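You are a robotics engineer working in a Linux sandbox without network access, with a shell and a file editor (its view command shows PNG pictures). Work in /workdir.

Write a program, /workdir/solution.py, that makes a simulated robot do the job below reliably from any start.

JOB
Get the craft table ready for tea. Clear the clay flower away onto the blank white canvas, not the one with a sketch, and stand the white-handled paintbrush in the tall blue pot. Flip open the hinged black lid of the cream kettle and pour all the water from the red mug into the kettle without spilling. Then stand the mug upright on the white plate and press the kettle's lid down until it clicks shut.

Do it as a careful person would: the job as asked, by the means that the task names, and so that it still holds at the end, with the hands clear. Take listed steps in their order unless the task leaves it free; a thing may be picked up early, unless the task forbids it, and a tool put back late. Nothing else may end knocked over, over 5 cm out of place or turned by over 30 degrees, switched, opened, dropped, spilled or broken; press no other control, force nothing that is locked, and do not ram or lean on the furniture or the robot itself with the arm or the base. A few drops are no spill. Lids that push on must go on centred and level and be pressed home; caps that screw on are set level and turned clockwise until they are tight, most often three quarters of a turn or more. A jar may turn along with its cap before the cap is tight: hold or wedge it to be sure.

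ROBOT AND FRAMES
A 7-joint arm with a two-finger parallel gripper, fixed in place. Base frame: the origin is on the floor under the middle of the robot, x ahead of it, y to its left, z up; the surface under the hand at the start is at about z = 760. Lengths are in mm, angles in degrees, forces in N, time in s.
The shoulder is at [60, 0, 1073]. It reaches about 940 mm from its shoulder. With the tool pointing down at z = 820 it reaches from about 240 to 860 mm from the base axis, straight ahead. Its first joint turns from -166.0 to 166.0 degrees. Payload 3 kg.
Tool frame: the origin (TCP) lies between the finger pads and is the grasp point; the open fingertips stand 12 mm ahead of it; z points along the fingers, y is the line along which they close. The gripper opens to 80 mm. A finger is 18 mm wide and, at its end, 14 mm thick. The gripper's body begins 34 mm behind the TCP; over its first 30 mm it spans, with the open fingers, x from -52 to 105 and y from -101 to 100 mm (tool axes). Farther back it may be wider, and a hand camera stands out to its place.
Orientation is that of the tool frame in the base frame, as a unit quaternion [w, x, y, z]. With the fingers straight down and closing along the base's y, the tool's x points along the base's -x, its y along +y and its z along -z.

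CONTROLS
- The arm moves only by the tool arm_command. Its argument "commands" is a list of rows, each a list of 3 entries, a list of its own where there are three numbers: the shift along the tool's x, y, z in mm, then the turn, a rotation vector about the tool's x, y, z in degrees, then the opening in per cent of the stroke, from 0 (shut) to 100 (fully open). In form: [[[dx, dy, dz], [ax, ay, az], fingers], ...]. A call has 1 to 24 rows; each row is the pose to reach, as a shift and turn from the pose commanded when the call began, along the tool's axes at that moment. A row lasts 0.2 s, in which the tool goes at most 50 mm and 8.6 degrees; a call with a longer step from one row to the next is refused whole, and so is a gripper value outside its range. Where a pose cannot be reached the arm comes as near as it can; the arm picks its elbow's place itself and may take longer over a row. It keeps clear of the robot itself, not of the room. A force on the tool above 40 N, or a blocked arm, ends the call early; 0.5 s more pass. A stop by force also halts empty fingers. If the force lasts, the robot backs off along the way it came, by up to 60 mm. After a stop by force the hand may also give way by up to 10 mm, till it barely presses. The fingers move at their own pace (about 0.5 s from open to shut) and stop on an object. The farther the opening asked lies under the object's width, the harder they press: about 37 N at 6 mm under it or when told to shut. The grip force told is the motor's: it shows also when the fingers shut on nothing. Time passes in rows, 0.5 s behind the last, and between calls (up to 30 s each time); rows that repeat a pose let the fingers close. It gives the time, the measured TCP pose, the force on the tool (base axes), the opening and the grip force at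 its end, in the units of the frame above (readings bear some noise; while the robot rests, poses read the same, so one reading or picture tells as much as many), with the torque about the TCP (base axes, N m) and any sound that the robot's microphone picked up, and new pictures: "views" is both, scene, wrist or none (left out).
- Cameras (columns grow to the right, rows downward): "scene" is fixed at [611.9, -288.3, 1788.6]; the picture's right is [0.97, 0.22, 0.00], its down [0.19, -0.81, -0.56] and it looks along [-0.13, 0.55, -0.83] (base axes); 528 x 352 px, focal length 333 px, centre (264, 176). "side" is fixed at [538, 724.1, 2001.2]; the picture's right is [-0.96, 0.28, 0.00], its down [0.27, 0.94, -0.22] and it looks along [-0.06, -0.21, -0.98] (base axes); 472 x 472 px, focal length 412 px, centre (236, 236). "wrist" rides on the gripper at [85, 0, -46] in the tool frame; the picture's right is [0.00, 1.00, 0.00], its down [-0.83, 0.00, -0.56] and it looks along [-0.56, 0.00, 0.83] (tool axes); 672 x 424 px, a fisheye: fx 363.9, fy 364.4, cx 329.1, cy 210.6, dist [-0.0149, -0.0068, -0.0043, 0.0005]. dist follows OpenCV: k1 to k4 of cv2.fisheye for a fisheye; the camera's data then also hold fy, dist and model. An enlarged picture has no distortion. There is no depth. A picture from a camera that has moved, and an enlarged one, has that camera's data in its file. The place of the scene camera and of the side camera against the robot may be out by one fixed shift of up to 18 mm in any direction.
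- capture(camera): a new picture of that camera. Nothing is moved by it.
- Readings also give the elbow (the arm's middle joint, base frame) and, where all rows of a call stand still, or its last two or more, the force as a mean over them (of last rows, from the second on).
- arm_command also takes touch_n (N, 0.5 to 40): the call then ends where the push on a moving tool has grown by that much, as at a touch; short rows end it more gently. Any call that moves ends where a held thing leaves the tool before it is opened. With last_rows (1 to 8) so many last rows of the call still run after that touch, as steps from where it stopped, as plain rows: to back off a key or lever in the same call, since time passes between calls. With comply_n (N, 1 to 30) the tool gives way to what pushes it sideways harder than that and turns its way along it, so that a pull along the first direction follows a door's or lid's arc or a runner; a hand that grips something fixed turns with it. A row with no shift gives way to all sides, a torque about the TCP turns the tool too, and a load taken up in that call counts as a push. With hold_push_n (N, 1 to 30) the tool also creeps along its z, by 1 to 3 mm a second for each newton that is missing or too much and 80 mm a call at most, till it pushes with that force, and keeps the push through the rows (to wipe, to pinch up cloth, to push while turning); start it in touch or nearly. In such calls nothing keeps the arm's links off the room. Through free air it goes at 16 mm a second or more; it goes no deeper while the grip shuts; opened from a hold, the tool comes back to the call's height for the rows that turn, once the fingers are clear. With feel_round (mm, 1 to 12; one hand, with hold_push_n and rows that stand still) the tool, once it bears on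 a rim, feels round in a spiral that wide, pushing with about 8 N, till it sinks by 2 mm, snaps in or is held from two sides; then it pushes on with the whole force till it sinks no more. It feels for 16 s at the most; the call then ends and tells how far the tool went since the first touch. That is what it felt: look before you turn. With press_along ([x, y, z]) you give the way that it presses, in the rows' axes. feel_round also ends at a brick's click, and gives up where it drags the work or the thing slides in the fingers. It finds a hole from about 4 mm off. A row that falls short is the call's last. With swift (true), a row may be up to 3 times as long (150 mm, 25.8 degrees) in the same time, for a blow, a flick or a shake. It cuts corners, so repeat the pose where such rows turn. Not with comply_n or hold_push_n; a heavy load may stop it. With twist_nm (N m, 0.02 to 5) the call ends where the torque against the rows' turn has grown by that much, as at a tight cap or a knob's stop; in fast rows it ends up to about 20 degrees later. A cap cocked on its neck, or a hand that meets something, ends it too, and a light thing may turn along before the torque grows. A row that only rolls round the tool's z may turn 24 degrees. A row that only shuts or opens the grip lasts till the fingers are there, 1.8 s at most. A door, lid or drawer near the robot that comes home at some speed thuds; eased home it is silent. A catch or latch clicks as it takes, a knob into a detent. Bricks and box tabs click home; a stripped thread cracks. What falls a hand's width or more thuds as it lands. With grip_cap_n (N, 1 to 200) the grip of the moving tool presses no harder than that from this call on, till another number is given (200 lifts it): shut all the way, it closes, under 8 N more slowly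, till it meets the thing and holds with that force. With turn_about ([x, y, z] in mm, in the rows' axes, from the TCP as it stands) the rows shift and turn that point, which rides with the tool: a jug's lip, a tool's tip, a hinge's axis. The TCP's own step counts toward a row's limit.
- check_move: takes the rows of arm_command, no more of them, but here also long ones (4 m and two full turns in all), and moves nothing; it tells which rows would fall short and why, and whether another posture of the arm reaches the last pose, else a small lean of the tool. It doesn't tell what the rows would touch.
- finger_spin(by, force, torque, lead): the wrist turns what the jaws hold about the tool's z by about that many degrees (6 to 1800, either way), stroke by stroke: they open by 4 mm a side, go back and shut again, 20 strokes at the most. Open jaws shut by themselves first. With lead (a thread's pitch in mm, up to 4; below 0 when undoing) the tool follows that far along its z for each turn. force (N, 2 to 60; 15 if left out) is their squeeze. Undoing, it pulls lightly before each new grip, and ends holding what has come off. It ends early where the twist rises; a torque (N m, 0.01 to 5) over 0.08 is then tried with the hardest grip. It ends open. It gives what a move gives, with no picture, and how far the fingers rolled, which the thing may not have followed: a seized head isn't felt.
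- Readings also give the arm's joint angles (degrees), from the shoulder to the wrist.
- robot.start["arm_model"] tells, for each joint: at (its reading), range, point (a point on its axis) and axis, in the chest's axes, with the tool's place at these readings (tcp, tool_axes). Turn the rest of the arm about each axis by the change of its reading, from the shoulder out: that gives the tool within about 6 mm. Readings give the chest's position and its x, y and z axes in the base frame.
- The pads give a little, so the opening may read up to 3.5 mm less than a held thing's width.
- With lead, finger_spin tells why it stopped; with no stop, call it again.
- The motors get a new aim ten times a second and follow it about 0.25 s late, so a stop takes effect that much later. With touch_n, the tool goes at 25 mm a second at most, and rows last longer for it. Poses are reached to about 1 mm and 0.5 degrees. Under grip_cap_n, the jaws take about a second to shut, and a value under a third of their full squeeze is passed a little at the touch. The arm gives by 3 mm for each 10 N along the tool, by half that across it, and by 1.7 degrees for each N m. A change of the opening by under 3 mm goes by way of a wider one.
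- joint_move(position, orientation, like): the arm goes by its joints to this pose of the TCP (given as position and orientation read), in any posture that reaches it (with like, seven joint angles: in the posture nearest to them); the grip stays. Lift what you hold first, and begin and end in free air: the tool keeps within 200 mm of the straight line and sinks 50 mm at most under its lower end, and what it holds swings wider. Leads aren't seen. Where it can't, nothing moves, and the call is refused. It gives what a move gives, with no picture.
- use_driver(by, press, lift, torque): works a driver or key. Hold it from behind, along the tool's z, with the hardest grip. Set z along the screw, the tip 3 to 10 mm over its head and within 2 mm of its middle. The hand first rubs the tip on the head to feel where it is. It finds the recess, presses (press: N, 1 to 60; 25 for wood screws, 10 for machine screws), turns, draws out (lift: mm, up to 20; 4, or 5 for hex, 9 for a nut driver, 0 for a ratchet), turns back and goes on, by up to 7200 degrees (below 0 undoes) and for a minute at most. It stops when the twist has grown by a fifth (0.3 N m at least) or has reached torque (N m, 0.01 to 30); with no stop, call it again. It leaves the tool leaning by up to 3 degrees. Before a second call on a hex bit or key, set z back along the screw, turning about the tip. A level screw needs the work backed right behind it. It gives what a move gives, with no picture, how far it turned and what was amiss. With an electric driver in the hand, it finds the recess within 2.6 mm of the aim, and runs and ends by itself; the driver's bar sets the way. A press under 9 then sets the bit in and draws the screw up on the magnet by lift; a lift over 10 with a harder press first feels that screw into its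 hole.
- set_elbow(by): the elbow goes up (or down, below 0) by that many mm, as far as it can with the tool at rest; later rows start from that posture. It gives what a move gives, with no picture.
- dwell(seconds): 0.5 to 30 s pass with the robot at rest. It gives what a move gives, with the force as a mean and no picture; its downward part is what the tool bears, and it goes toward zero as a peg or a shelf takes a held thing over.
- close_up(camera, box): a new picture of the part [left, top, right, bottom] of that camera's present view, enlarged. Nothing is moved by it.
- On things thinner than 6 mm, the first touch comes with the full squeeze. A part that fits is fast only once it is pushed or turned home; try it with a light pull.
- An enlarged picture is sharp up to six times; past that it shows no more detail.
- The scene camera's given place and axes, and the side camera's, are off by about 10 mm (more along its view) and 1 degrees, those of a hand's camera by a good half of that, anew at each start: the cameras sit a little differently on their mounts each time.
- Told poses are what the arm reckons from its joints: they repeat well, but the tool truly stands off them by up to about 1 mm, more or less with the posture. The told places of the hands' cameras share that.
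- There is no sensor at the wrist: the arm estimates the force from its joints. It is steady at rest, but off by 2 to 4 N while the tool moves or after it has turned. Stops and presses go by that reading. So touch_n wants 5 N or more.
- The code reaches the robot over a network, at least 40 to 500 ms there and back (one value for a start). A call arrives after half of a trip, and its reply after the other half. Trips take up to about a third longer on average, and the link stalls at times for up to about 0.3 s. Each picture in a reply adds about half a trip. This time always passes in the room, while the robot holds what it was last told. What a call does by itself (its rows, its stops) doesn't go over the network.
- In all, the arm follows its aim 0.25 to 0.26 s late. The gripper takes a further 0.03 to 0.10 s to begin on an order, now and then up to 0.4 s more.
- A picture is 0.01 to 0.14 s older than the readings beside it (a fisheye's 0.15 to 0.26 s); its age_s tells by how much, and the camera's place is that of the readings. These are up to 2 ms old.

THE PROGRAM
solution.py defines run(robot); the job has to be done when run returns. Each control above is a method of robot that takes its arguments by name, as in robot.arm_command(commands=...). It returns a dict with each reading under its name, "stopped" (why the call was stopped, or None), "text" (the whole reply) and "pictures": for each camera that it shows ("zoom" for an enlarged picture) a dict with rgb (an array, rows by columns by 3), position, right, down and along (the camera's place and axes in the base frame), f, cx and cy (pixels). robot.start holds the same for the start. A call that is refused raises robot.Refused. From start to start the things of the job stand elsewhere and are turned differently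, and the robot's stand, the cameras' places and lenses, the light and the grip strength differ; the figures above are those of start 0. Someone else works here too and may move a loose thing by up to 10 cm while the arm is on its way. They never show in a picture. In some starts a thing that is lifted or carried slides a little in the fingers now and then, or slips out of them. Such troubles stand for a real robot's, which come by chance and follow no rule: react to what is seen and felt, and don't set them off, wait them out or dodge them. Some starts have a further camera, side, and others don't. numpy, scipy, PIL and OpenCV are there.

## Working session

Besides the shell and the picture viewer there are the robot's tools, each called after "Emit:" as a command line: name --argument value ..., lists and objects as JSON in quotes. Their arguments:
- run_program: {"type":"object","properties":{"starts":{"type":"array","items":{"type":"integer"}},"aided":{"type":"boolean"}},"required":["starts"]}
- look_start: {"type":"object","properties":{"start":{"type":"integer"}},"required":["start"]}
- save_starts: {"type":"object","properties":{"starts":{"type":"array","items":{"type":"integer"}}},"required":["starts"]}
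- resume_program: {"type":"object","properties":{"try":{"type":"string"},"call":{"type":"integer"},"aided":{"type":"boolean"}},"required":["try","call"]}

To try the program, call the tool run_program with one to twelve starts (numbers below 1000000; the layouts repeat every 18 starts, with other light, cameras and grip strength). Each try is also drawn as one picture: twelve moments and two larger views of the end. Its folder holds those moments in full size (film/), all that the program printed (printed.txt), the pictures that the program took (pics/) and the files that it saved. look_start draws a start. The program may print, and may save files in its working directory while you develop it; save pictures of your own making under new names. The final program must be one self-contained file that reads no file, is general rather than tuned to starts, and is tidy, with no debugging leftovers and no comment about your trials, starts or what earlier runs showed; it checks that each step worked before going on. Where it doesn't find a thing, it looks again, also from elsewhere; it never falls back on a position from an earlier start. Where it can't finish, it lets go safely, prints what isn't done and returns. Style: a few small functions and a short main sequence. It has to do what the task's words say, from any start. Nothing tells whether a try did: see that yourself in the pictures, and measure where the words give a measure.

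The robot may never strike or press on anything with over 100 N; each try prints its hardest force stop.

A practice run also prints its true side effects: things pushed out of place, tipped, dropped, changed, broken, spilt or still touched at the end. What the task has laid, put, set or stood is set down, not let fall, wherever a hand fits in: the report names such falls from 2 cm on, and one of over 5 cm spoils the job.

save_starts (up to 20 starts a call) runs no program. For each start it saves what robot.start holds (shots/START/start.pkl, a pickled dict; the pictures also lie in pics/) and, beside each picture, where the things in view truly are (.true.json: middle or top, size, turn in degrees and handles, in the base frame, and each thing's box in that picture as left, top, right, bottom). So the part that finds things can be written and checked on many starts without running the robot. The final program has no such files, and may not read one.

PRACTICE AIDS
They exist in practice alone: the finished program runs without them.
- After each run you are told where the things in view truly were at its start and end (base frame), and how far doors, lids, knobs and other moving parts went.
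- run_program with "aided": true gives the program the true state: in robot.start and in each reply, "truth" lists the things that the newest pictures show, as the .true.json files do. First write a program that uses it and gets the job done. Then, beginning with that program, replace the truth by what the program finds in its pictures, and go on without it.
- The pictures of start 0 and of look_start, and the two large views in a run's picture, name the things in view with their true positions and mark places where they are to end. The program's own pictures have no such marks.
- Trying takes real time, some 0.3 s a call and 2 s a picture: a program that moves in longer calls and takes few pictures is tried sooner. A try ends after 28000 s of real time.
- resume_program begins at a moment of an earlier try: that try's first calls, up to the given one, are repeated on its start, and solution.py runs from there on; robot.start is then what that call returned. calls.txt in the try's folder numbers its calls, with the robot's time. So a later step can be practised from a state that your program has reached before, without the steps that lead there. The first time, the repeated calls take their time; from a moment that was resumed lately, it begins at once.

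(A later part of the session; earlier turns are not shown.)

```bash
cd /workdir && sed -n 480,940p solution.py
```

```text
def clay(r, g, b):
    warmth = (r - b) / (r + 0.02)
    return ramp(warmth, -0.03, 0.06) * ramp(warmth, 0.28, 0.2) * ramp(g, 0.3, 0.55)


def orange(r, g, b):
    return ramp((r - g - abs(g - b)) / (r + 0.1), 0.02, 0.16)


def slope(channel):
    level = cv2.GaussianBlur(np.log(channel + 0.15), (0, 0), 0.7)
    return cv2.Sobel(level, -1, 1, 0) + 1j * cv2.Sobel(level, -1, 0, 1)


def edges(*rgb):
    """The strength of edges, with their direction as a doubled angle in the complex plane."""
    slopes = [slope(channel) for channel in rgb]
    energy = sum(abs(s) ** 2 for s in slopes)
    return sum(s ** 2 for s in slopes) / (0.6 * energy + 0.4 * cv2.dilate(energy, np.ones((5, 5))) + 0.03)


def whitening(r, g, b):
    """The direction in which the picture gets whiter, in the complex plane."""
    rise = slope((g + b) / 2)
    return rise / (abs(rise) + 0.15)


Cue = namedtuple("Cue", "test points normals order least", defaults=[0])


def patch(colour, *points):
    """A cue: these points, all at one height, show this colour."""
    return Cue(colour, np.vstack(points), np.zeros(len(np.vstack(points))), 0)


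def outline(*curves):
    """A cue: edges run along these curves, all at one height."""
    along = np.vstack([np.gradient(curve, axis=0) for curve in curves])
    return Cue(edges, np.vstack(curves), bearing(along) + 90, 2)


def stripe(*sides):
    """A cue: a light stripe runs along the x axis between these lines."""
    return Cue(whitening, np.vstack(sides), -90 * np.sign(np.vstack(sides)[:, 1]), 1)


def optional(cue):
    """A cue that may be hidden."""
    return cue._replace(least=0.4)


def both_sides(a, b, count):
    line = np.linspace(a, b, count)
    return line, line * (1, -1, 1)


def petal_arcs():
    return [petal[:3] + ring(petal[3], 0, 9, bearing(petal) - 100, bearing(petal) + 100) for petal in PETALS]


def tube(bottom, top, height):
    return np.vstack([ring(radius, level, 40) for radius, level in np.linspace((bottom, 0), (top, height), 14)])


PETALS = np.array([(8.4, 30.4, 14, 11), (-18.4, 27, 14, 9.5), (-25, -3, 14, 12.5),
                   (-5.6, -27, 14, 13.5), (20.6, -18, 14, 12.5), (24, 10.4, 14, 10.5)])
NOTCHES = ((1.6, -0.7, 39, 69), (-0.6, 5.2, 170, 68), (4.5, 2.6, 105, 76))
BRUSH_END = np.array([-179.0, 0, 3.5])
CANVAS_HEIGHT, POT_HEIGHT = 17, 95
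MUG_HEIGHT, MUG_RADIUS = 95, 39
MUG_HANDLE = np.array([(44, 0, 80), (55, 0, 81), (65, 0, 73), (71, 0, 57), (67, 0, 40), (57, 0, 27), (45, 0, 19.0)])
KETTLE_RIM, LID_OPEN = 196, 82
HINGE, KNOB = np.array([-61.4, 0, 199]), np.array([13.0, 0, 221])


def lid_turn(angle):
    return shift(HINGE) @ turn(-Y, angle) @ shift(-HINGE)


def kettle_body(lid_angle):
    lid = np.vstack([ring(radius, level) for radius, level in ((58, 199), (50, 192), (35, 194), (18, 194), (35, 205))])
    lid = np.vstack([np.minimum(lid, (42, 99, 999)), KNOB + ring(11, 4, 8)])
    handle = [*both_sides((-65, 9, 186), (-132, 9, 184), 8), *both_sides((-138, 8, 175), (-138, 8, 45), 12)]
    spout_and_switch = [*both_sides((42, 41, 196), (79, 3, 196), 7), (-55, -82, 0) + tube(20, 20, 30)]
    return np.vstack([tube(78, 59, KETTLE_RIM), carried(lid_turn(lid_angle), lid), *handle, *spout_and_switch])


class Thing:
    """A thing's looks and shape about its foot, and its pose once it is found.

    The first cue does not depend on how the thing is turned, and a match counts from the score enough on.
    feet lists the heights above the table at which the thing may lie, and symmetry is the turn after which
    it looks the same (0 if it is round)."""

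    def __init__(self, name, cues, enough, body, symmetry=360, feet=(0,)):
        self.name, self.cues, self.enough = name, cues, enough
        self.body, self.symmetry, self.feet = body, symmetry, feet
        self.size = max(norm(cue.points[:, :2]).max() for cue in cues)
        self.pose = None
        self.clutter = NO_POINTS

    @property
    def yaw(self):
        return bearing(self.pose[:3, 0])

    def point(self, local):
        return carried(self.pose, np.array([local], float))[0]

    def top(self):
        return self.point(self.cues[1].points.mean(axis=0))


def describe_things():
    corners = np.array([(100, 75, 17), (-100, 75, 17), (-100, -75, 17), (100, -75, 17)], float)
    sides = [np.linspace(a, b, 16)[1:-1] for a, b in zip(corners, np.roll(corners, 1, axis=0))]
    flower = [patch(clay, ring(8, 14, 6), ring(22, 14, 12)), outline(*petal_arcs()), patch(clay, PETALS[:, :3])]
    canvas = [patch(white, ring(35, 17, 8), ring(68, 17, 24)), outline(*sides)]
    brush = [patch(orange, ring(1, 3.5, 3)), outline(*both_sides((-5, 3.1, 3.5), (-175, 2.7, 3.5), 30)),
             stripe(*both_sides((-45, 3, 3.5), (-175, 2.7, 3.5), 20)),
             patch(white, np.linspace((-45, 0, 3.5), (-175, 0, 3.5), 24)), patch(orange, (-5, 0, 3.5), (5, 0, 3.5))]
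    pot = [patch(blue, ring(12, 60, 6), ring(24, 60, 12)), outline(ring(35, 94), ring(31, 94)),
           patch(blue, ring(20, 10, 12))]
    spout = [*both_sides((49, 27.3, 196), (70.3, 10.1, 196), 8), *both_sides((53, 30, 196), (75.5, 12, 196), 6)]
    kettle = [outline(ring(59.3, 196, 48)), patch(grey, ring(20, 196, 8), ring(42, 196, 16)), outline(*spout),
              optional(patch(black, *both_sides((-83, 5, 180), (-126, 5, 180), 6))),
              optional(outline(*both_sides((-81, 11, 177), (-123, 11, 177), 8)))]
    mug = [outline(ring(35.4, 95), ring(38.6, 95)), patch(grey, ring(15, 95, 6), ring(31, 95, 16)),
           patch(red, ring(42, 72, 12), *both_sides((48, 3.5, 72), (68, 3.5, 72), 6)),
           optional(patch(red, *both_sides((66, 4, 60), (72, 4, 60), 2)))]
    plate = [outline(ring(99, 19, 60)), patch(white, ring(45, 19, 8), ring(88, 19, 24))]
    mug_body = np.vstack([tube(MUG_RADIUS, MUG_RADIUS, MUG_HEIGHT), ring(14, 0), MUG_HANDLE + 5 * X])
    return [Thing("flower", flower, 0.16, tube(40, 20, 35), feet=(12, 8, 0, 17)),
            Thing("canvas", canvas, 0.62, np.vstack(sides), symmetry=180),
            Thing("brush", brush, 0.22, np.linspace(BRUSH_END, (7, 0, 3.5), 20), feet=(8, 0, 17)),
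            Thing("pot", pot, 0.2, tube(30, 36, POT_HEIGHT), symmetry=0, feet=(0, 8)),
            Thing("kettle", kettle, 0.045, kettle_body(0)),
            Thing("mug", mug, 0.12, mug_body, feet=(0, 7)),
            Thing("plate", plate, 0.28, tube(70, 100, 20), symmetry=0)]


# ---------------------------------------------------------------- finding things

def evidence(views, test, middle, cells, step):
    """A cue's test on a level square, averaged over the views, and where any of them sees it."""
    total, weights = 0, 0
    for view in views:
        colour, shown = view.plan(middle, cells, step)
        shown = cv2.erode(np.float32(shown), np.ones((5, 5)))
        total, weights = total + shown * test(*cv2.split(colour)), weights + shown
    return (total / np.maximum(weights, max(1, len(views) / 3))).ravel(), (weights > 0).ravel()


def matches(views, thing, middle, reach, step, yaws):
    """Yields scores from 0 to 1 with the poses near a place that fit the thing's cues, best first."""
    span, cells = int(reach / step), int((reach + thing.size) / step) + 4
    width = 2 * cells + 1
    maps = [evidence(views, cue.test, middle + cue.points[0, 2] * Z, cells, step) for cue in thing.cues]

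    def agreement(k, spots, yaw):
        (values, shown), (_, points, normals, order, least) = maps[k], thing.cues[k]
        offsets = np.rint(carried(turn(Z, yaw), points)[:, :2] / step).astype(int)
        index = ((spots + cells) @ (1, width))[:, None] + offsets @ (1, width)
        found = (values[index] @ np.complex64(np.exp(-1j * order * np.radians(normals + yaw)))).real
        return least + (1 - least) * np.maximum(found, 0) / np.maximum(shown[index].sum(axis=1), 0.3 * len(points))

    spots = np.mgrid[-span:span + 1, -span:span + 1].reshape(2, -1).T
    promise = agreement(0, spots, 0) * (norm(middle[:2] + spots * step) < REACH)
    spots = spots[np.argsort(-promise)[:3000 + len(spots) // 30]]
    scores = np.array([np.prod([agreement(k, spots, yaw) for k in range(len(maps))], axis=0) for yaw in yaws])
    best = scores.max(axis=0)
    while True:
        k = best.argmax()
        yield best[k], shift(middle + np.r_[spots[k] * step, 0]) @ turn(Z, yaws[scores[:, k].argmax()])
        best[norm(spots - spots[k]) * step < 60] = 0


def rough_matches(views, thing, middle, reach, step):
    yaws = np.arange(0, max(thing.symmetry, 1), max(1, np.degrees(1.3 * step / thing.size)))
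    return matches(views, thing, middle, reach, step, yaws)


def fine_match(views, thing, pose, reach=6, feet=None):
    """The best score and pose close to a given one."""
    yaws = bearing(pose[:3, 0]) + (np.degrees(np.arange(-7, 8) / thing.size) if thing.symmetry else np.zeros(1))
    levels = [pose[2, 3]] if feet is None else TABLE + np.array(feet)
    return max((next(matches(views, thing, np.r_[pose[:2, 3], level], reach, 0.8, yaws)) for level in levels),
               key=lambda match: match[0])


def glance(view, thing, strictness=1.0, slack=11):
    """The thing's pose as one picture shows it, if it is still about where it should be."""
    score, pose = fine_match([view], thing, thing.pose, reach=slack + 1)
    return pose if score > strictness * thing.enough and apart(pose, thing.pose)[0] < slack else None


def pencil_marks(views, pose):
    """The share of the canvas at this pose that thin dark lines cover."""
    def thin_and_dark(r, g, b):
        level = cv2.GaussianBlur(np.log(g + 0.05), (0, 0), 1)
        return cv2.medianBlur(np.uint8(np.clip(200 + 100 * level, 0, 255)), 11) / 100 - 2 - level

    darkness = evidence(views, thin_and_dark, place(pose) + CANVAS_HEIGHT * Z, 50, 0.9)[0]
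    return np.mean(darkness > 0.03)


def lid_shut(views, kettle):
    """Tells whether the lid's knob and front edge show where they are on a shut kettle."""
    cues = [outline(KNOB + ring(9, 5, 16)), outline(np.linspace((43, -26, 201), (43, 26, 201), 12))]
    lid = Thing("lid", cues, 0.18, None)
    return fine_match(views, lid, kettle.pose, reach=3)[0] > lid.enough


def brush_in_pot(views, pot):
    """Tells whether something paler than the pot's blue shows in its mouth."""
    mouth = norm(np.mgrid[-29:30, -29:30].T).ravel() < 29
    tints = [evidence([view], lambda r, g, b: r / (b + 0.03), pot.top(), 29, 1)[0][mouth] for view in views]
    return np.median(np.diff(np.percentile(tints, (50, 99), axis=1), axis=0)) > 0.2


def mug_silhouette(camera, rays):
    """Which of a camera's rays meet the mug; the camera's pose is given in the mug's axes."""
    eye, ways = place(camera), rays @ camera[:3, :3].T
    handle = np.linspace(MUG_HANDLE[:-1], MUG_HANDLE[1:], 3, endpoint=False).reshape(-1, 3) - eye
    on_handle = (ways @ handle.T > np.sqrt(abs(norm(handle) ** 2 - 5.5 ** 2))).any(axis=-1)
    ways = ways / norm(ways[..., :2])[..., None]
    nearest = -ways[..., :2] @ eye[:2]
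    inside = MUG_RADIUS ** 2 + nearest ** 2 - eye[:2] @ eye[:2]
    height = eye[2] + ways[..., 2] * (nearest - np.sqrt(abs(inside)))
    return on_handle | (nearest > 0) & (inside > 0) & (height > 3) & (height < MUG_HEIGHT)


def mug_overlap(view, poses):
    """For each pose, how well a mug there would coincide with what shows red, from 0 to 1."""
    rays = view.rays(view.lattice())
    redness = cv2.resize(red(*cv2.split(view.layers)[:3]), rays.shape[1::-1])
    shapes = (mug_silhouette(np.linalg.inv(pose) @ view.pose, rays) for pose in poses)
    return [redness[shape].sum() / (np.maximum(redness, shape).sum() + 1) for shape in shapes]


def mug_in_hand(view, taken):
    """The mug's pose in the hand: turned and slid from how it was taken so that it covers what shows red."""
    grips = [turn(Y, angle) @ taken.grip @ shift(-slide * Z)
             for angle in range(-80, 41, 2) for slide in range(-3, 13, 3)]
    return grips[np.argmax(mug_overlap(view, view.tool @ grips))]


def paint_specks(view, grip, length):
    """A map of the tints on this much of the brush's handle, supposing that it is held with this grip."""
    along, across = np.mgrid[-8:length:0.3, -2.4:2.5:0.3][..., None]
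    points = carried(view.tool @ grip, BRUSH_END + along * X + (across - grip[1, 3]) * Y + 3 * Z)
    r, _, b, _ = cv2.split(cv2.remap(view.layers, *view.pixels(*np.moveaxis(points, -1, 0)), cv2.INTER_LINEAR))
    tint = np.log((r + 0.05) / (b + 0.05))
    return np.tanh(6 * (tint - ndimage.median_filter(tint, (61, 1))))


def speck_agreement(view, grips, taken):
    """For each grip, how well the handle's specks agree with those that showed when the brush was taken."""
    length = place(np.linalg.inv(taken.grip))[0] - BRUSH_END[0] - 8
    pattern = paint_specks(taken.view, taken.grip, length)[20:-20, 2:-2]
    return [cv2.matchTemplate(paint_specks(view, grip, length), pattern, cv2.TM_CCORR_NORMED).max() for grip in grips]


def brush_in_hand(view, taken):
    """The brush's pose in the hand: turned from how it was taken so that the specks on its handle agree."""
    pivot = np.array([place(np.linalg.inv(taken.grip))[0], 0, BRUSH_END[2]])
    grips = [taken.grip @ shift(pivot) @ turn(-Y, angle) @ shift(-pivot) for angle in range(-20, 61)]
    agreement = speck_agreement(view, grips, taken)
    require(max(agreement) > 0.3, "the brush has swung round in the fingers", BadHold)
    return grips[np.argmax(agreement)]


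# ---------------------------------------------------------------- choosing a way

Option = namedtuple("Option", "cost poses")
SWINGS = (0, -35, 35, -70, 70)
AWKWARD, HOPELESS = 50, 400


def room(obstacles, middles, radii):
    """For each set of balls, the smallest gap to the obstacles."""
    return np.min([obstacles.query(middles[:, radii == r], distance_upper_bound=r + 40)[0].min(axis=1) - r
                   for r in set(radii)], axis=0)


def crowding(limbs, tool, riding, known, solid, untouchable):
    """Grows as gaps close: of the hand and the arm to all solid points, of what rides with the hand to the
    untouchable ones, of the hand to the table, and of the hand's camera and its load to the arm."""
    hand, load = carried(tool, HAND[:, :3]), carried(tool, riding[:, :3])
    jutting = np.vstack([CAMERA, riding])
    to_arm = norm(carried(tool, jutting[:, :3])[:, :, None] - limbs[:, None, 2:]).min(axis=2) - jutting[:, 3] - 65
    gaps = [room(solid, hand, HAND[:, 3]), room(solid, limbs, LIMB_RADII), room(untouchable, load, riding[:, 3]),
            (hand[..., 2] - HAND[:, 3]).min(axis=1) - TABLE - 8, to_arm.min(axis=1)]
    return sum(np.maximum(0, (28 - gap) / 10) ** 3 for gap in gaps) + HOPELESS * (room(known, hand, HAND[:, 3]) < 0)


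def rehearse(chain, postures, ways, *surroundings):
    """What each way costs in strain, tight gaps and missed poses when the arm follows it from the postures."""
    total, postures = np.zeros(len(ways)), postures.copy()
    for leg in range(ways.shape[1] - 1):
        hopeful = total <= max(HOPELESS, total.min())
        q, a, b, costs = postures[hopeful], ways[hopeful, leg], ways[hopeful, leg + 1], []
        for part in np.linspace(0, 1, int(duration(a, b).max()) + 2)[1:]:
            tool = between(a, b, part)
            q, miss = chain.track(q, tool, 3)
            costs.append(chain.strain(q) + crowding(chain.limbs(q), tool, *surroundings) + miss + HOPELESS * (miss > 4))
        postures[hopeful] = q
        total[hopeful] += np.max(costs, axis=0)
    return total


def columns(points):
    """The points with all that lies under them, since what is seen from above may reach down to the table."""
    stack = np.vstack([points - depth * Z for depth in range(0, 320, 12)])
    return stack[stack[:, 2] > TABLE + 20]


# ---------------------------------------------------------------- the robot at the table

# What is in the hand: its pose there, balls that cover it, a free line of sight past it, and if it has to stay level.
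Hold = namedtuple("Hold", "thing grip shape sight steady")
EMPTY = Hold(None, np.eye(4), np.zeros((0, 4)), (-0.5, 0, 1), False)
# The grip, the fingers' opening and the camera's view at the moment when the thing was taken.
Taken = namedtuple("Taken", "grip width view")
EYE = np.array([85.0, 0, -46])
SURVEY = ((380, 510, 0, -15), (620, 420, 25, -20), (380, 510, 0, 5), (620, 420, -25, -10))


def viewpoint(hold, pose, point, distance, height):
    """The pose shifted so that the camera has a free view of the point, from at least this distance and height."""
    ray = pose[:3, :3] @ unit(np.array(hold.sight))
    eye = point - ray * max(distance, (TABLE + height - point[2]) / max(-ray[2], 0.4))
    return shift(eye - carried(pose, EYE[None])[0]) @ pose


def with_look(hold, options, thing):
    """The ways, each with its first pose shifted to where the camera sees the thing."""
    radius = norm(thing.body[:, :2] - thing.body[:, :2].mean(axis=0)).max()
    distance, height = (280, 280) if hold.thing else (170 + radius, 0)
    return [Option(cost, [viewpoint(hold, first, thing.top(), distance, height), *rest])
            for cost, (first, *rest) in options]


class Workplace:
    """What the robot knows of the table and of its own hand, and how it gets about."""

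    def __init__(self, robot):
        self.robot, self.arm = robot, Arm(robot)
        self.things = describe_things()
        self.flower, self.canvas, self.brush, self.pot, self.kettle, self.mug, self.plate = self.things
        self.mount, self.cast = np.zeros(6), np.ones(3)
        self.overview, self.way, self.blocked = [], [], []
        self.hold, self.taken = EMPTY, None

    def holds(self, thing):
        """Tells whether the thing is in the fingers. One that has slipped out is looked for under them."""
        if self.hold.thing and self.arm.width < self.taken.width / 2:
            self.let_go(40)
        return self.hold.thing is thing

    def let_go(self, width):
        pose = self.arm.pose @ self.hold.grip
        foot = np.minimum(place(pose), (np.inf, np.inf, TABLE + CANVAS_HEIGHT))
        self.hold.thing.pose = shift(foot) @ turn(Z, bearing(pose[:3, 0]))
        self.hold = EMPTY
        self.arm.jaws(width)

    def riding(self, hold):
        """Balls that cover the fingers and what they hold."""
        return np.vstack([fingers(self.arm.width), np.c_[carried(hold.grip, hold.shape[:, :3]), hold.shape[:, 3]]])

    def obstacles(self, *spared, clutter=NO_POINTS):
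        bodies = [carried(thing.pose, thing.body) for thing in self.things if thing not in spared]
        trunk = np.r_[self.arm.chain.points[0, :2], TABLE] + tube(110, 110, 450)
        return cKDTree(np.vstack([columns(clutter), trunk, *bodies]))

    def plan(self, hold, options, target, by_joints, touch=True, low=False, beam=EMPTY.shape):
        """Rehearses the ways at the target; gives the best one's cost, poses and first posture.

        They are reached either by the joints, in any posture, or from the present posture in a level sweep."""
        arm = self.arm
        costs = np.array([cost + sum(20 * (duration(poses[-1], end) < 4) for end in self.blocked)
                          for cost, poses in options], float)
        if by_joints:
            ways = np.array([[overhead(poses[0]), *poses] for _, poses in options] * len(SWINGS))
            swings = np.repeat(SWINGS, len(options))
            costs, postures = np.tile(costs, len(SWINGS)) + (swings / 60) ** 2, arm.chain.posture(ways[:, 0], swings)
        else:
            ways = np.array([[arm.pose, *([] if low else sweep(arm.pose, poses[0])), *poses] for _, poses in options])
            postures = np.tile(arm.joints, (len(ways), 1))
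        costs += rehearse(arm.chain, postures, ways, np.vstack([self.riding(hold), beam]),
                          self.obstacles(hold.thing), self.obstacles(hold.thing, clutter=target.clutter),
                          self.obstacles(hold.thing, touch and target, clutter=target.clutter))
        best = costs.argmin()
        return costs[best], list(ways[best]), postures[best]

    def go(self, options, target, **manner):
        """Goes to the beginning of the best of the ways at the target; gives its poses."""
        arm, steady, self.way = self.arm, self.hold.steady, []
        plan = functools.partial(self.plan, self.hold, options, target, **manner)
        arm.raise_elbow()
        cost, poses, _ = plan(by_joints=False) if steady else (HOPELESS, None, None)
        if cost > AWKWARD:
            cost, poses, posture = plan(by_joints=True)
            require(cost < HOPELESS, f"the {target.name} is out of reach", BadHold)
            self.swing_over(poses[0], posture)
            if abs(posture - arm.joints).max() > 22:
                cost, poses, _ = plan(by_joints=False)
                require(cost < AWKWARD, "the arm did not get into a fit posture")
        count = len(options[0].poses)
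        lead, way = poses[1:-count], poses[-count:]
        if lead:
            arm.move(lead[0], pace=0.6)
            arm.move(*lead[1:], pace=0.6)
        self.way = [arm.pose, *way]
        arm.move(way[0], pace=0.6 if steady else 1)
        self.way = way
        return way

    def swing_over(self, goal, posture=None):
        turned = abs(bearing(place(goal)) - bearing(place(self.arm.pose)))
        first, *stages, _ = sweep(self.arm.pose, goal, int(turned / 50) + 2)
        self.arm.move(first)
        for stage in stages:
            self.arm.swing_to(stage)
        self.arm.swing_to(goal, posture)

    def back_out(self, pace=0.8):
        """Returns to the beginning of the present way from wherever on it the tool is."""
        here = self.arm.pose
        detours = [duration(a, here) + duration(here, b) - duration(a, b) for a, b in zip(self.way, self.way[1:])]
        if detours:
            nearest, *rest = self.way[np.argmin(detours)::-1]
            self.arm.move(nearest, pace=0.5)
            self.arm.move(nearest, *rest, pace=pace)
        self.way = []

    def snap(self):
        self.robot.dwell(seconds=0.5)
        picture = self.robot.capture(camera="wrist")["pictures"]["wrist"]
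        masked = np.vstack([self.riding(self.hold), HAND[:9]]) + (0, 0, 0, 4)
        return View(picture, self.arm.pose, masked, self.mount, self.cast)

    def survey(self, first, last):
        """Takes pictures from high up between two bearings."""
        self.overview = []
        for around, (radius, height, twist, lean) in zip(np.linspace(first, last, 11), itertools.cycle(SURVEY)):
            goal = pointing(radius * heading(around) + (TABLE + height) * Z, around + twist, lean)
            if self.hold.steady:
                goal = pointing(place(goal), around + 3 * twist, yaw_and_lean(self.arm.pose)[1])
                self.arm.move(*sweep(self.arm.pose, goal), pace=0.6)
            else:
                self.swing_over(goal)
            self.overview.append(self.snap())

    def sightings(self, thing, count):
        found = rough_matches(self.overview, thing, np.array([350, 0, TABLE + thing.feet[0]]), 1000, 3)
        return [pose for _, pose in itertools.islice(found, count)]

    def take_stock(self):
```

```bash
cd /workdir && sed -n 940,1380p solution.py
```

```text
    def take_stock(self):
        """survey the table and note where each thing seems to be"""
        self.survey(75, -50)
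        self.mount, self.cast = calibrate(self.overview), colour_cast(self.overview)
        for view in self.overview:
            view.adjust(self.mount, self.cast)
        for thing in self.things:
            thing.pose, = self.sightings(thing, 1)

    def look_round(self, thing):
        """Takes four pictures from close together above the place where the thing should be."""
        point, sight, options = thing.top(), unit(np.array(self.hold.sight)), []
        for lean in [yaw_and_lean(self.arm.pose)[1]] if self.hold.steady else range(-20, 41, 10):
            for twist in range(-120, 121, 20):
                pose = pointing(point, bearing(point) + twist, lean)
                ray = pose[:3, :3] @ sight
                slant = np.degrees(np.arccos(-ray[2])) - (45 if thing is self.pot else 10)
                behind_lid = thing is self.kettle and max(0, ray @ thing.pose[:3, 0])
                options.append(Option((slant / 15) ** 2 + (twist / 90) ** 2 + 12 * behind_lid ** 2,
                                      [viewpoint(self.hold, pose, point, 340, 385)]))
        middle, = self.go(options, thing, beam=balls(35, EYE + 120 * sight, EYE + 300 * sight, 6))
        views, outward = [self.snap()], bearing(place(middle))
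        for inward, aside, up in ((15, 50, 0), (55, 0, 25), (25, -45, 10)):
            self.arm.move(shift(aside * heading(outward + 90) - inward * heading(outward) + up * Z) @ middle, pace=0.6)
            views.append(self.snap())
        return views

    def examine(self, thing):
        """Looks closely for the thing near where it should be; gives the pictures if it is there."""
        views, near = self.look_round(thing), np.r_[thing.top()[:2], TABLE + thing.feet[0]]
        guesses = [thing.pose, *(pose for _, pose in itertools.islice(rough_matches(views, thing, near, 200, 2), 3))]
        partner = {self.flower: self.canvas, self.canvas: self.flower, self.plate: self.mug}.get(thing)
        for score, pose in sorted((fine_match(views, thing, guess, feet=thing.feet) for guess in guesses),
                                  key=lambda match: -match[0]):
            stacked = partner not in (None, self.hold.thing) and apart(pose, partner.pose)[0] < 70
            sketched = thing is self.canvas and not stacked and pencil_marks(views, pose) > 0.01
            if score > thing.enough * (0.5 if stacked else 1) and not sketched:
                thing.pose = pose
                self.note_clutter(thing, views)
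                return views
        return None

    def note_clutter(self, thing, views):
        points = raised_points(views[0], views[1:])
        known = cKDTree(self.obstacles(self.hold.thing).data[:, :2])
        margin = 50 if thing is self.kettle else 14
        thing.clutter = points[(known.query(points[:, :2])[0] > margin) & (norm(points - thing.top()) > 45)]

    def find(self, thing):
        """Looks where the thing was last seen, then wherever the survey suggests, then surveys anew."""
        def likely_poses():
            yield (last := thing.pose)
            yield from (pose for pose in self.sightings(thing, 4) if apart(pose, last)[0] > 50)
            self.survey(-60, 85)
            yield from self.sightings(thing, 4)

        for thing.pose in likely_poses():
            if views := self.examine(thing):
                return views
        raise Lost(f"the {thing.name} is nowhere to be seen")

    def check_load(self, view):
        """Notes how what is held sits in the fingers now; tells whether that is as it was."""
        thing, grip = self.hold[:2]
        require(self.holds(thing), f"the {thing and thing.name} slipped out")
        measure = {self.mug: mug_in_hand, self.brush: brush_in_hand}.get(thing)
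        seen = measure(view, self.taken) if measure else grip
        if apart(seen, grip)[1] > 7:
            self.hold = self.hold._replace(grip=seen)
        require(thing is not self.mug or apart(seen, self.taken.grip)[1] < 25, "the mug hangs askew", BadHold)
        return self.hold.grip is grip

    def look_past_load(self):
        view = self.snap()
        require(self.check_load(view), "what is held has turned in the fingers")
        return view

    def prospect(self, hold, thing, options, **manner):
        """What it would cost to approach the thing with this hold."""
        return min(self.plan(hold, with_look(hold, options, thing), thing, True, **manner)[0], HOPELESS / 4)

    def close_in(self, thing):
        """Goes on to just above the thing and tells whether it is still there; if not, draws back."""
        self.arm.move(self.way[1], pace=0.6)
        view = self.snap()
        there = mug_overlap(view, [thing.pose])[0] > 0.7 if thing is self.mug else glance(view, thing, 0.6) is not None
        if not there:
            self.back_out()
        return there

    def approach(self, thing, options, **manner):
        """Like go, but each way begins with a last look to see that the thing is still in its place.

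        Gives the way's other poses, set right by that look."""
        options, expected = with_look(self.hold, options, thing), thing.pose
        self.go(options, thing, **manner)
        seen = glance(self.look_past_load(), thing)
        stays_in_view = thing not in (self.pot, self.kettle)
        if seen is None or (stays_in_view and not self.close_in(thing)):
            self.find(thing)
            seen = thing.pose
            require(apart(seen, expected)[0] < 6, f"the {thing.name} has been moved")
            self.go(options, thing, **manner)
        look, *poses = self.way
        drift = place(seen @ np.linalg.inv(expected) @ poses[1]) - place(poses[1])
        self.way[1:] = [shift(look[:3, 1] * (look[:3, 1] @ drift)) @ pose for pose in poses]
        return self.way[1:]


# ---------------------------------------------------------------- picking up and setting down

def pick_up(work, thing, grips, force, widths):
    """Takes the thing with the best of the grips, each a cost and a tool pose; gives the thing's pose in the hand."""
    arm, options = work.arm, [Option(cost, [pose, backed(raised(pose, 30), 20), pose]) for cost, pose in grips]
    above, grip = work.approach(thing, options)
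    arm.move(above, pace=0.6)
    for aside in (0, 2.5, -2.5):
        arm.move(raised(grip @ shift(aside * Y), 24), pace=0.3)
        arm.feel(raised(grip @ shift(aside * Y), -4), 6)
        arm.move(raised(arm.pose, 1.5))
        if arm.pose[2, 3] < grip[2, 3] + 8:
            break
    else:
        raise Setback(f"a finger came down on the {thing.name}")
    arm.jaws(0, force)
    require(widths[0] < arm.width < widths[1], f"the fingers missed the {thing.name}")
    return np.linalg.inv(arm.pose) @ thing.pose


def lift(work, hold):
    work.hold, work.taken = hold, Taken(hold.grip, work.arm.width, work.snap())
    work.back_out(pace=0.35)
    require(work.holds(hold.thing), f"the {hold.thing.name} slipped out")


def lower(work, pose):
    """Lowers what is held until it rests, at about this pose."""
    arm, thing = work.arm, work.hold.thing
    touched = arm.feel(raised(pose, -12), 6)
    if not touched or arm.pose[2, 3] > pose[2, 3] + 8:
        touched = arm.feel(raised(pose, -25), 8)
    require(work.holds(thing), f"the {thing.name} slipped out")
    require(touched and arm.pose[2, 3] < pose[2, 3] + 16, f"the {thing.name} did not come to rest")


def resting_ways(hold, spots):
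    """Ways to stand what is held on one of the spots, each a cost and a point, turned in any direction."""
    options = []
    for (cost, spot), yaw in itertools.product(spots, range(0, 360, 15)):
        pose = shift(spot) @ turn(Z, yaw) @ np.linalg.inv(hold.grip)
        for spin in (0, -twist_of(pose), bearing(spot) - bearing(pose[:3, :3] @ hold.sight)):
            options.append(Option(cost + abs(twist_of(pose)) / 200, [turn(Z, spin) @ pose, raised(pose, 45), pose]))
    return options


def put_on(work, support, spots, opening, low=False):
    """Sets what is held on the support and looks whether both are where they should be."""
    thing = work.hold.thing
    above, pose = work.approach(support, resting_ways(work.hold, spots), low=low)
    work.arm.move(above, raised(pose, 26), pace=0.5)
    lower(work, pose)
    work.let_go(opening)
    work.back_out()
    view = work.snap()
    require(all(glance(view, each, 0.4, 22) is not None for each in (thing, support)),
            f"the {thing.name} was not seen on the {support.name}")


def lies_on(thing, support, margin):
    return norm((place(thing.pose) - place(support.pose))[:2]) < margin


# ---------------------------------------------------------------- the steps of the job

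def take_flower(work):
    flower = work.flower
    work.arm.jaws(80)
    grips = [((width - 68) / 2 + abs(lean - 10) / 20, backed(flower.pose @ pointing((x, y, 7), across + side, lean), 7))
             for x, y, across, width in NOTCHES for side in (-90, 90) for lean in range(-20, 31, 5)]
    grip = pick_up(work, flower, grips, 25, (45, 79))
    lift(work, Hold(flower, grip, beads(18, ring(24, 16, 8)), (-0.3, 0, 1), steady=True))


def clear_flower(work):
    """lay the clay flower on the blank canvas"""
    flower, canvas = work.flower, work.canvas
    if not work.holds(flower):
        work.find(flower)
        work.find(canvas)
        if lies_on(flower, canvas, 35):
            return
        take_flower(work)
    middle = canvas.top()
    put_on(work, canvas, [(0.3, middle), (0, middle + 20 * heading(bearing(middle - work.pot.top())))], 80, low=True)


def brush_hold(work, grip):
    return Hold(work.brush, grip, beads(5, work.brush.body), (-0.4, 0.3, 1), steady=False)


def take_brush(work):
    """Takes the brush in such a way that it can be stood in the pot."""
    brush, grips = work.brush, []
    work.arm.jaws(32)
    for lean in (-30, -20, -10, 0):
        grip = pointing((-70, 0, 13), 0, lean)
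        hold = brush_hold(work, np.linalg.inv(grip))
        prospect = work.prospect(hold, work.pot, potting_ways(hold, work.pot))
        grips.append((prospect + (lean + 30) / 10, brush.pose @ grip))
    lift(work, brush_hold(work, pick_up(work, brush, grips, 200, (3, 11))))


def potting_ways(hold, pot):
    """Ways to lower the brush into the pot, bristles up, and to draw back from it."""
    options, floor = [], pot.point((0, 0, 4))
    for twist, tilt in itertools.product(range(-90, 91, 10), (-16, -8, 0, 8, 16, 22)):
        yaw = bearing(floor) + twist
        offset = 0.8 * tilt * heading(yaw)
        pose = shift(floor - offset) @ turn(Z, yaw) @ turn(Y, tilt - 90) @ shift(-BRUSH_END) @ np.linalg.inv(hold.grip)
        above, away = shift(offset) @ raised(pose, POT_HEIGHT + 20), raised(backed(pose, 70), 50)
        poses = [pointing(floor + 300 * Z, yaw, 20), above, pose, away, overhead(away)]
        options.append(Option(abs(twist) / 90 + (tilt / 12) ** 2, poses))
    return options


def stand_brush(work):
    """stand the white-handled paintbrush in the blue pot"""
    brush, pot = work.brush, work.pot
    if not work.holds(brush):
        if brush_in_pot(work.find(pot), pot):
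            return
        work.find(brush)
        take_brush(work)
    above, pose, away, clear = work.approach(pot, potting_ways(work.hold, pot))
    work.arm.move(above, pace=0.7)
    work.look_past_load()
    lower(work, pose)
    require(speck_agreement(work.snap(), [work.hold.grip], work.taken)[0] < 0.45, "the brush came down beside the pot")
    work.let_go(50)
    work.way = [clear, away, pose]
    work.back_out()
    require(brush_in_pot(work.find(pot), pot), "the brush was not seen in the pot")


def knob_ways(work, angles):
    """Ways to come at the lid's knob and lead it through these angles, the hand turning with it in part."""
    options = []
    for side, first, last in itertools.product((1, -1), (-15, -5, 5), (30, 40, 50)):
        def holding(angle):
            part = angle / LID_OPEN
            knob = carried(lid_turn(angle), KNOB[None])[0] - 2 * part ** 2 * Z
            return work.kettle.pose @ backed(pointing(knob, 90 - 90 * side, side * (first + (last - first) * part)), 4)

        poses = [holding(angle) for angle in angles]
        options.append(Option((first - last) / 15, [holding(15), backed(poses[0], 60), *poses, backed(poses[-1], 70)]))
    return options


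def take_knob(work, first, last, force):
    """Grips the lid's knob at the first angle; gives the poses that lead it on to the last."""
    arm = work.arm
    work.kettle.body = kettle_body(0)
    arm.jaws(48)
    before, grip, *arc, _ = work.approach(work.kettle, knob_ways(work, np.linspace(first, last, 12)))
    arm.move(before)
    require(not arm.feel(grip), "a finger came down on the lid")
    arm.jaws(0, force)
    require(15 < arm.width < 30, "the fingers missed the lid's knob")
    return arc


def release_knob(work):
    work.arm.jaws(48)
    work.way = []
    work.arm.move(backed(work.arm.pose, 70), pace=0.5)


def lid_is_open(work):
    is_open = not lid_shut(work.find(work.kettle), work.kettle)
    work.kettle.body = kettle_body(LID_OPEN * is_open)
    return is_open


def open_lid(work):
    """flip the kettle's lid open"""
    arm = work.arm
    if not lid_is_open(work):
        arc = take_knob(work, 0, LID_OPEN - 1, 18)
        arm.move(*arc[:2], pace=0.3)
        arm.jaws(0, 5)
        arm.move(*arc[2:], pace=0.4)
        release_knob(work)
        require(lid_is_open(work), "the lid did not stay open")
    arm.sounds = ""


def mug_hold(work, grip):
    shape = np.vstack([balls(MUG_RADIUS, 39 * Z, 56 * Z, 2), beads(9, MUG_HANDLE),
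                       beads(9, ring(31, 8, 14)), beads(9, ring(31, 88, 14))])
    return Hold(work.mug, grip, shape, (-0.25, -grip[1, 3] / 90, 1), steady=False)


def rim_grip(side, lean, handle):
    """The tool's pose in the mug's axes, with one finger inside the rim."""
    wall = (0, side * (MUG_RADIUS - 2), MUG_HEIGHT - 31 + 0.63 * lean)
    return turn(Z, -side * handle) @ pointing(wall, 0, lean)


def take_mug(work, full):
    """Takes the mug in such a way that it can be emptied into the kettle and stood on the plate."""
    mug, grips = work.mug, []
    work.arm.jaws(34)
    for side, lean in itertools.product((-1, 1), (22, 30)):
        hold = mug_hold(work, np.linalg.inv(rim_grip(side, lean, 200)))
        prospect = work.prospect(hold, work.plate, resting_ways(hold, plate_spots(work)))
        if full:
            prospect += work.prospect(hold, work.kettle, pouring_ways(hold, work.kettle), touch=False)
        for handle in range(140, 281, 20):
            pose = mug.pose @ rim_grip(side, lean, handle)
            grips.append((prospect + abs(handle - 170) / 40 + ((twist_of(pose) - 30) / 130) ** 6, pose))
    lift(work, mug_hold(work, pick_up(work, mug, grips, 200, (2.5, 12)))._replace(steady=full))


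def pouring_ways(hold, kettle):
    """Ways to tip the mug about its lip over the kettle's mouth."""
    ahead, options = yaw_and_lean(np.linalg.inv(hold.grip))[0], []
    from_lip = shift((-MUG_RADIUS, 0, -MUG_HEIGHT)) @ turn(Z, -ahead) @ np.linalg.inv(hold.grip)
    for yaw, height in itertools.product(range(0, 360, 10), (40, 65, 95, 125)):
        lip = kettle.point((6, 0, KETTLE_RIM)) - 14 * heading(yaw)
        stages = (0, 105 + height), (30, 70 + height), (55, 50 + 0.75 * height), (75, 50), (95, 0), (114, 0)
        poses = [shift(lip + max(height, least) * Z) @ turn(Z, yaw) @ turn(Y, tilt) @ from_lip
                 for tilt, least in stages]
        options.append(Option(height / 30, [poses[0], *poses]))
    return options


def pour_water(work):
    """pour the water from the red mug into the kettle"""
    arm = work.arm
    if "click" in arm.sounds:
        put_back(work)
        open_lid(work)
    if not work.holds(work.mug):
        work.find(work.plate)
        work.find(work.mug)
        take_mug(work, full=True)
    way = work.approach(work.kettle, pouring_ways(work.hold, work.kettle), touch=False)
    arm.move(way[0], pace=0.6)
    for pose, pace in zip(way[1:], (0.6, 0.6, 0.3, 0.3, 0.3)):
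        require("click" not in arm.sounds, "the lid has fallen shut")
        arm.move(pose, pace=pace)
    work.robot.dwell(seconds=3)
    work.check_load(work.snap())
    require((arm.pose @ work.hold.grip)[2, 2] < -0.15, "the mug turned in the fingers and was not tipped far enough")
    work.way = work.way[1:]
    work.back_out()
    work.hold = work.hold._replace(steady=False)


def plate_spots(work):
    middle = work.plate.point((0, 0, 6))
    return [(0, middle), *((2, middle + 20 * heading(bearing(middle) + aside)) for aside in (120, 180, 240))]


def stand_mug(work):
    """stand the mug on the white plate"""
    mug, plate = work.mug, work.plate
    if not work.holds(mug):
        work.find(mug)
        work.find(plate)
        if lies_on(mug, plate, 32):
            return
        take_mug(work, full=False)
    put_on(work, plate, plate_spots(work), 34)


def shut_lid(work):
    """press the kettle's lid shut"""
    arm = work.arm
    arc = take_knob(work, (LID_OPEN - 1) * lid_is_open(work), 3, 7)
    arm.move(*arc, pace=0.4)
    pressed = arm.feel(raised(arm.pose, -20), 12)
    release_knob(work)
    require(pressed and "click" in arm.sounds and not lid_is_open(work), "the lid did not click shut")


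# ---------------------------------------------------------------- the job

def put_back(work):
    """set down what is still in the hand"""
    arm, thing = work.arm, work.hold.thing
    work.back_out()
    if thing:
        taken_at = work.taken.view.tool
        upright = [option.poses[-1] for option in resting_ways(work.hold, [(0, place(thing.pose))])]
        _, pose = work.go([Option(duration(pose, taken_at) / 10, [raised(pose, 200), pose])
                           for pose in (upright if thing is work.mug else [taken_at])], thing)
        arm.move(raised(pose, 130), pace=0.5)
        arm.feel(raised(pose, -15), 10)
        require(thing is work.brush or arm.pose[2, 3] < pose[2, 3] + 16, "something is in the way", Blocked)
        work.let_go(arm.width + 28)
        work.back_out()


def recover(work, trouble):
    """Frees the hand and draws back; what cannot be brought to its target is put down, to be taken anew."""
    arm = work.arm
    if isinstance(trouble, Blocked) and work.holds(work.hold.thing):
        work.blocked += work.way[-1:]
    if work.holds(None):
        arm.jaws(arm.width + 25)
        arm.move(backed(arm.pose, 20), pace=0.3)
    work.back_out()
    if isinstance(trouble, BadHold):
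        put_back(work)


def attempt(step, work):
    """Tries a step until it has worked; tells whether it did."""
    troubles = []
    while len(troubles) < 8 and sum(isinstance(trouble, Lost) for trouble in troubles) < 2:
        try:
            if troubles:
                recover(work, troubles[-1])
            step(work)
            return True
        except (Setback, ValueError, cv2.error) as trouble:
            print(f"Setback while trying to {step.__doc__}: {trouble}")
            troubles.append(trouble)
    return False


def run(robot):
    work = Workplace(robot)
    steps = [Workplace.take_stock, clear_flower, stand_brush, open_lid, pour_water, stand_mug, shut_lid]
    while steps and attempt(steps[0], work):
        steps.pop(0)
    if steps:
        attempt(put_back, work)
        print("Not done:", "; ".join(step.__doc__ for step in steps))
```

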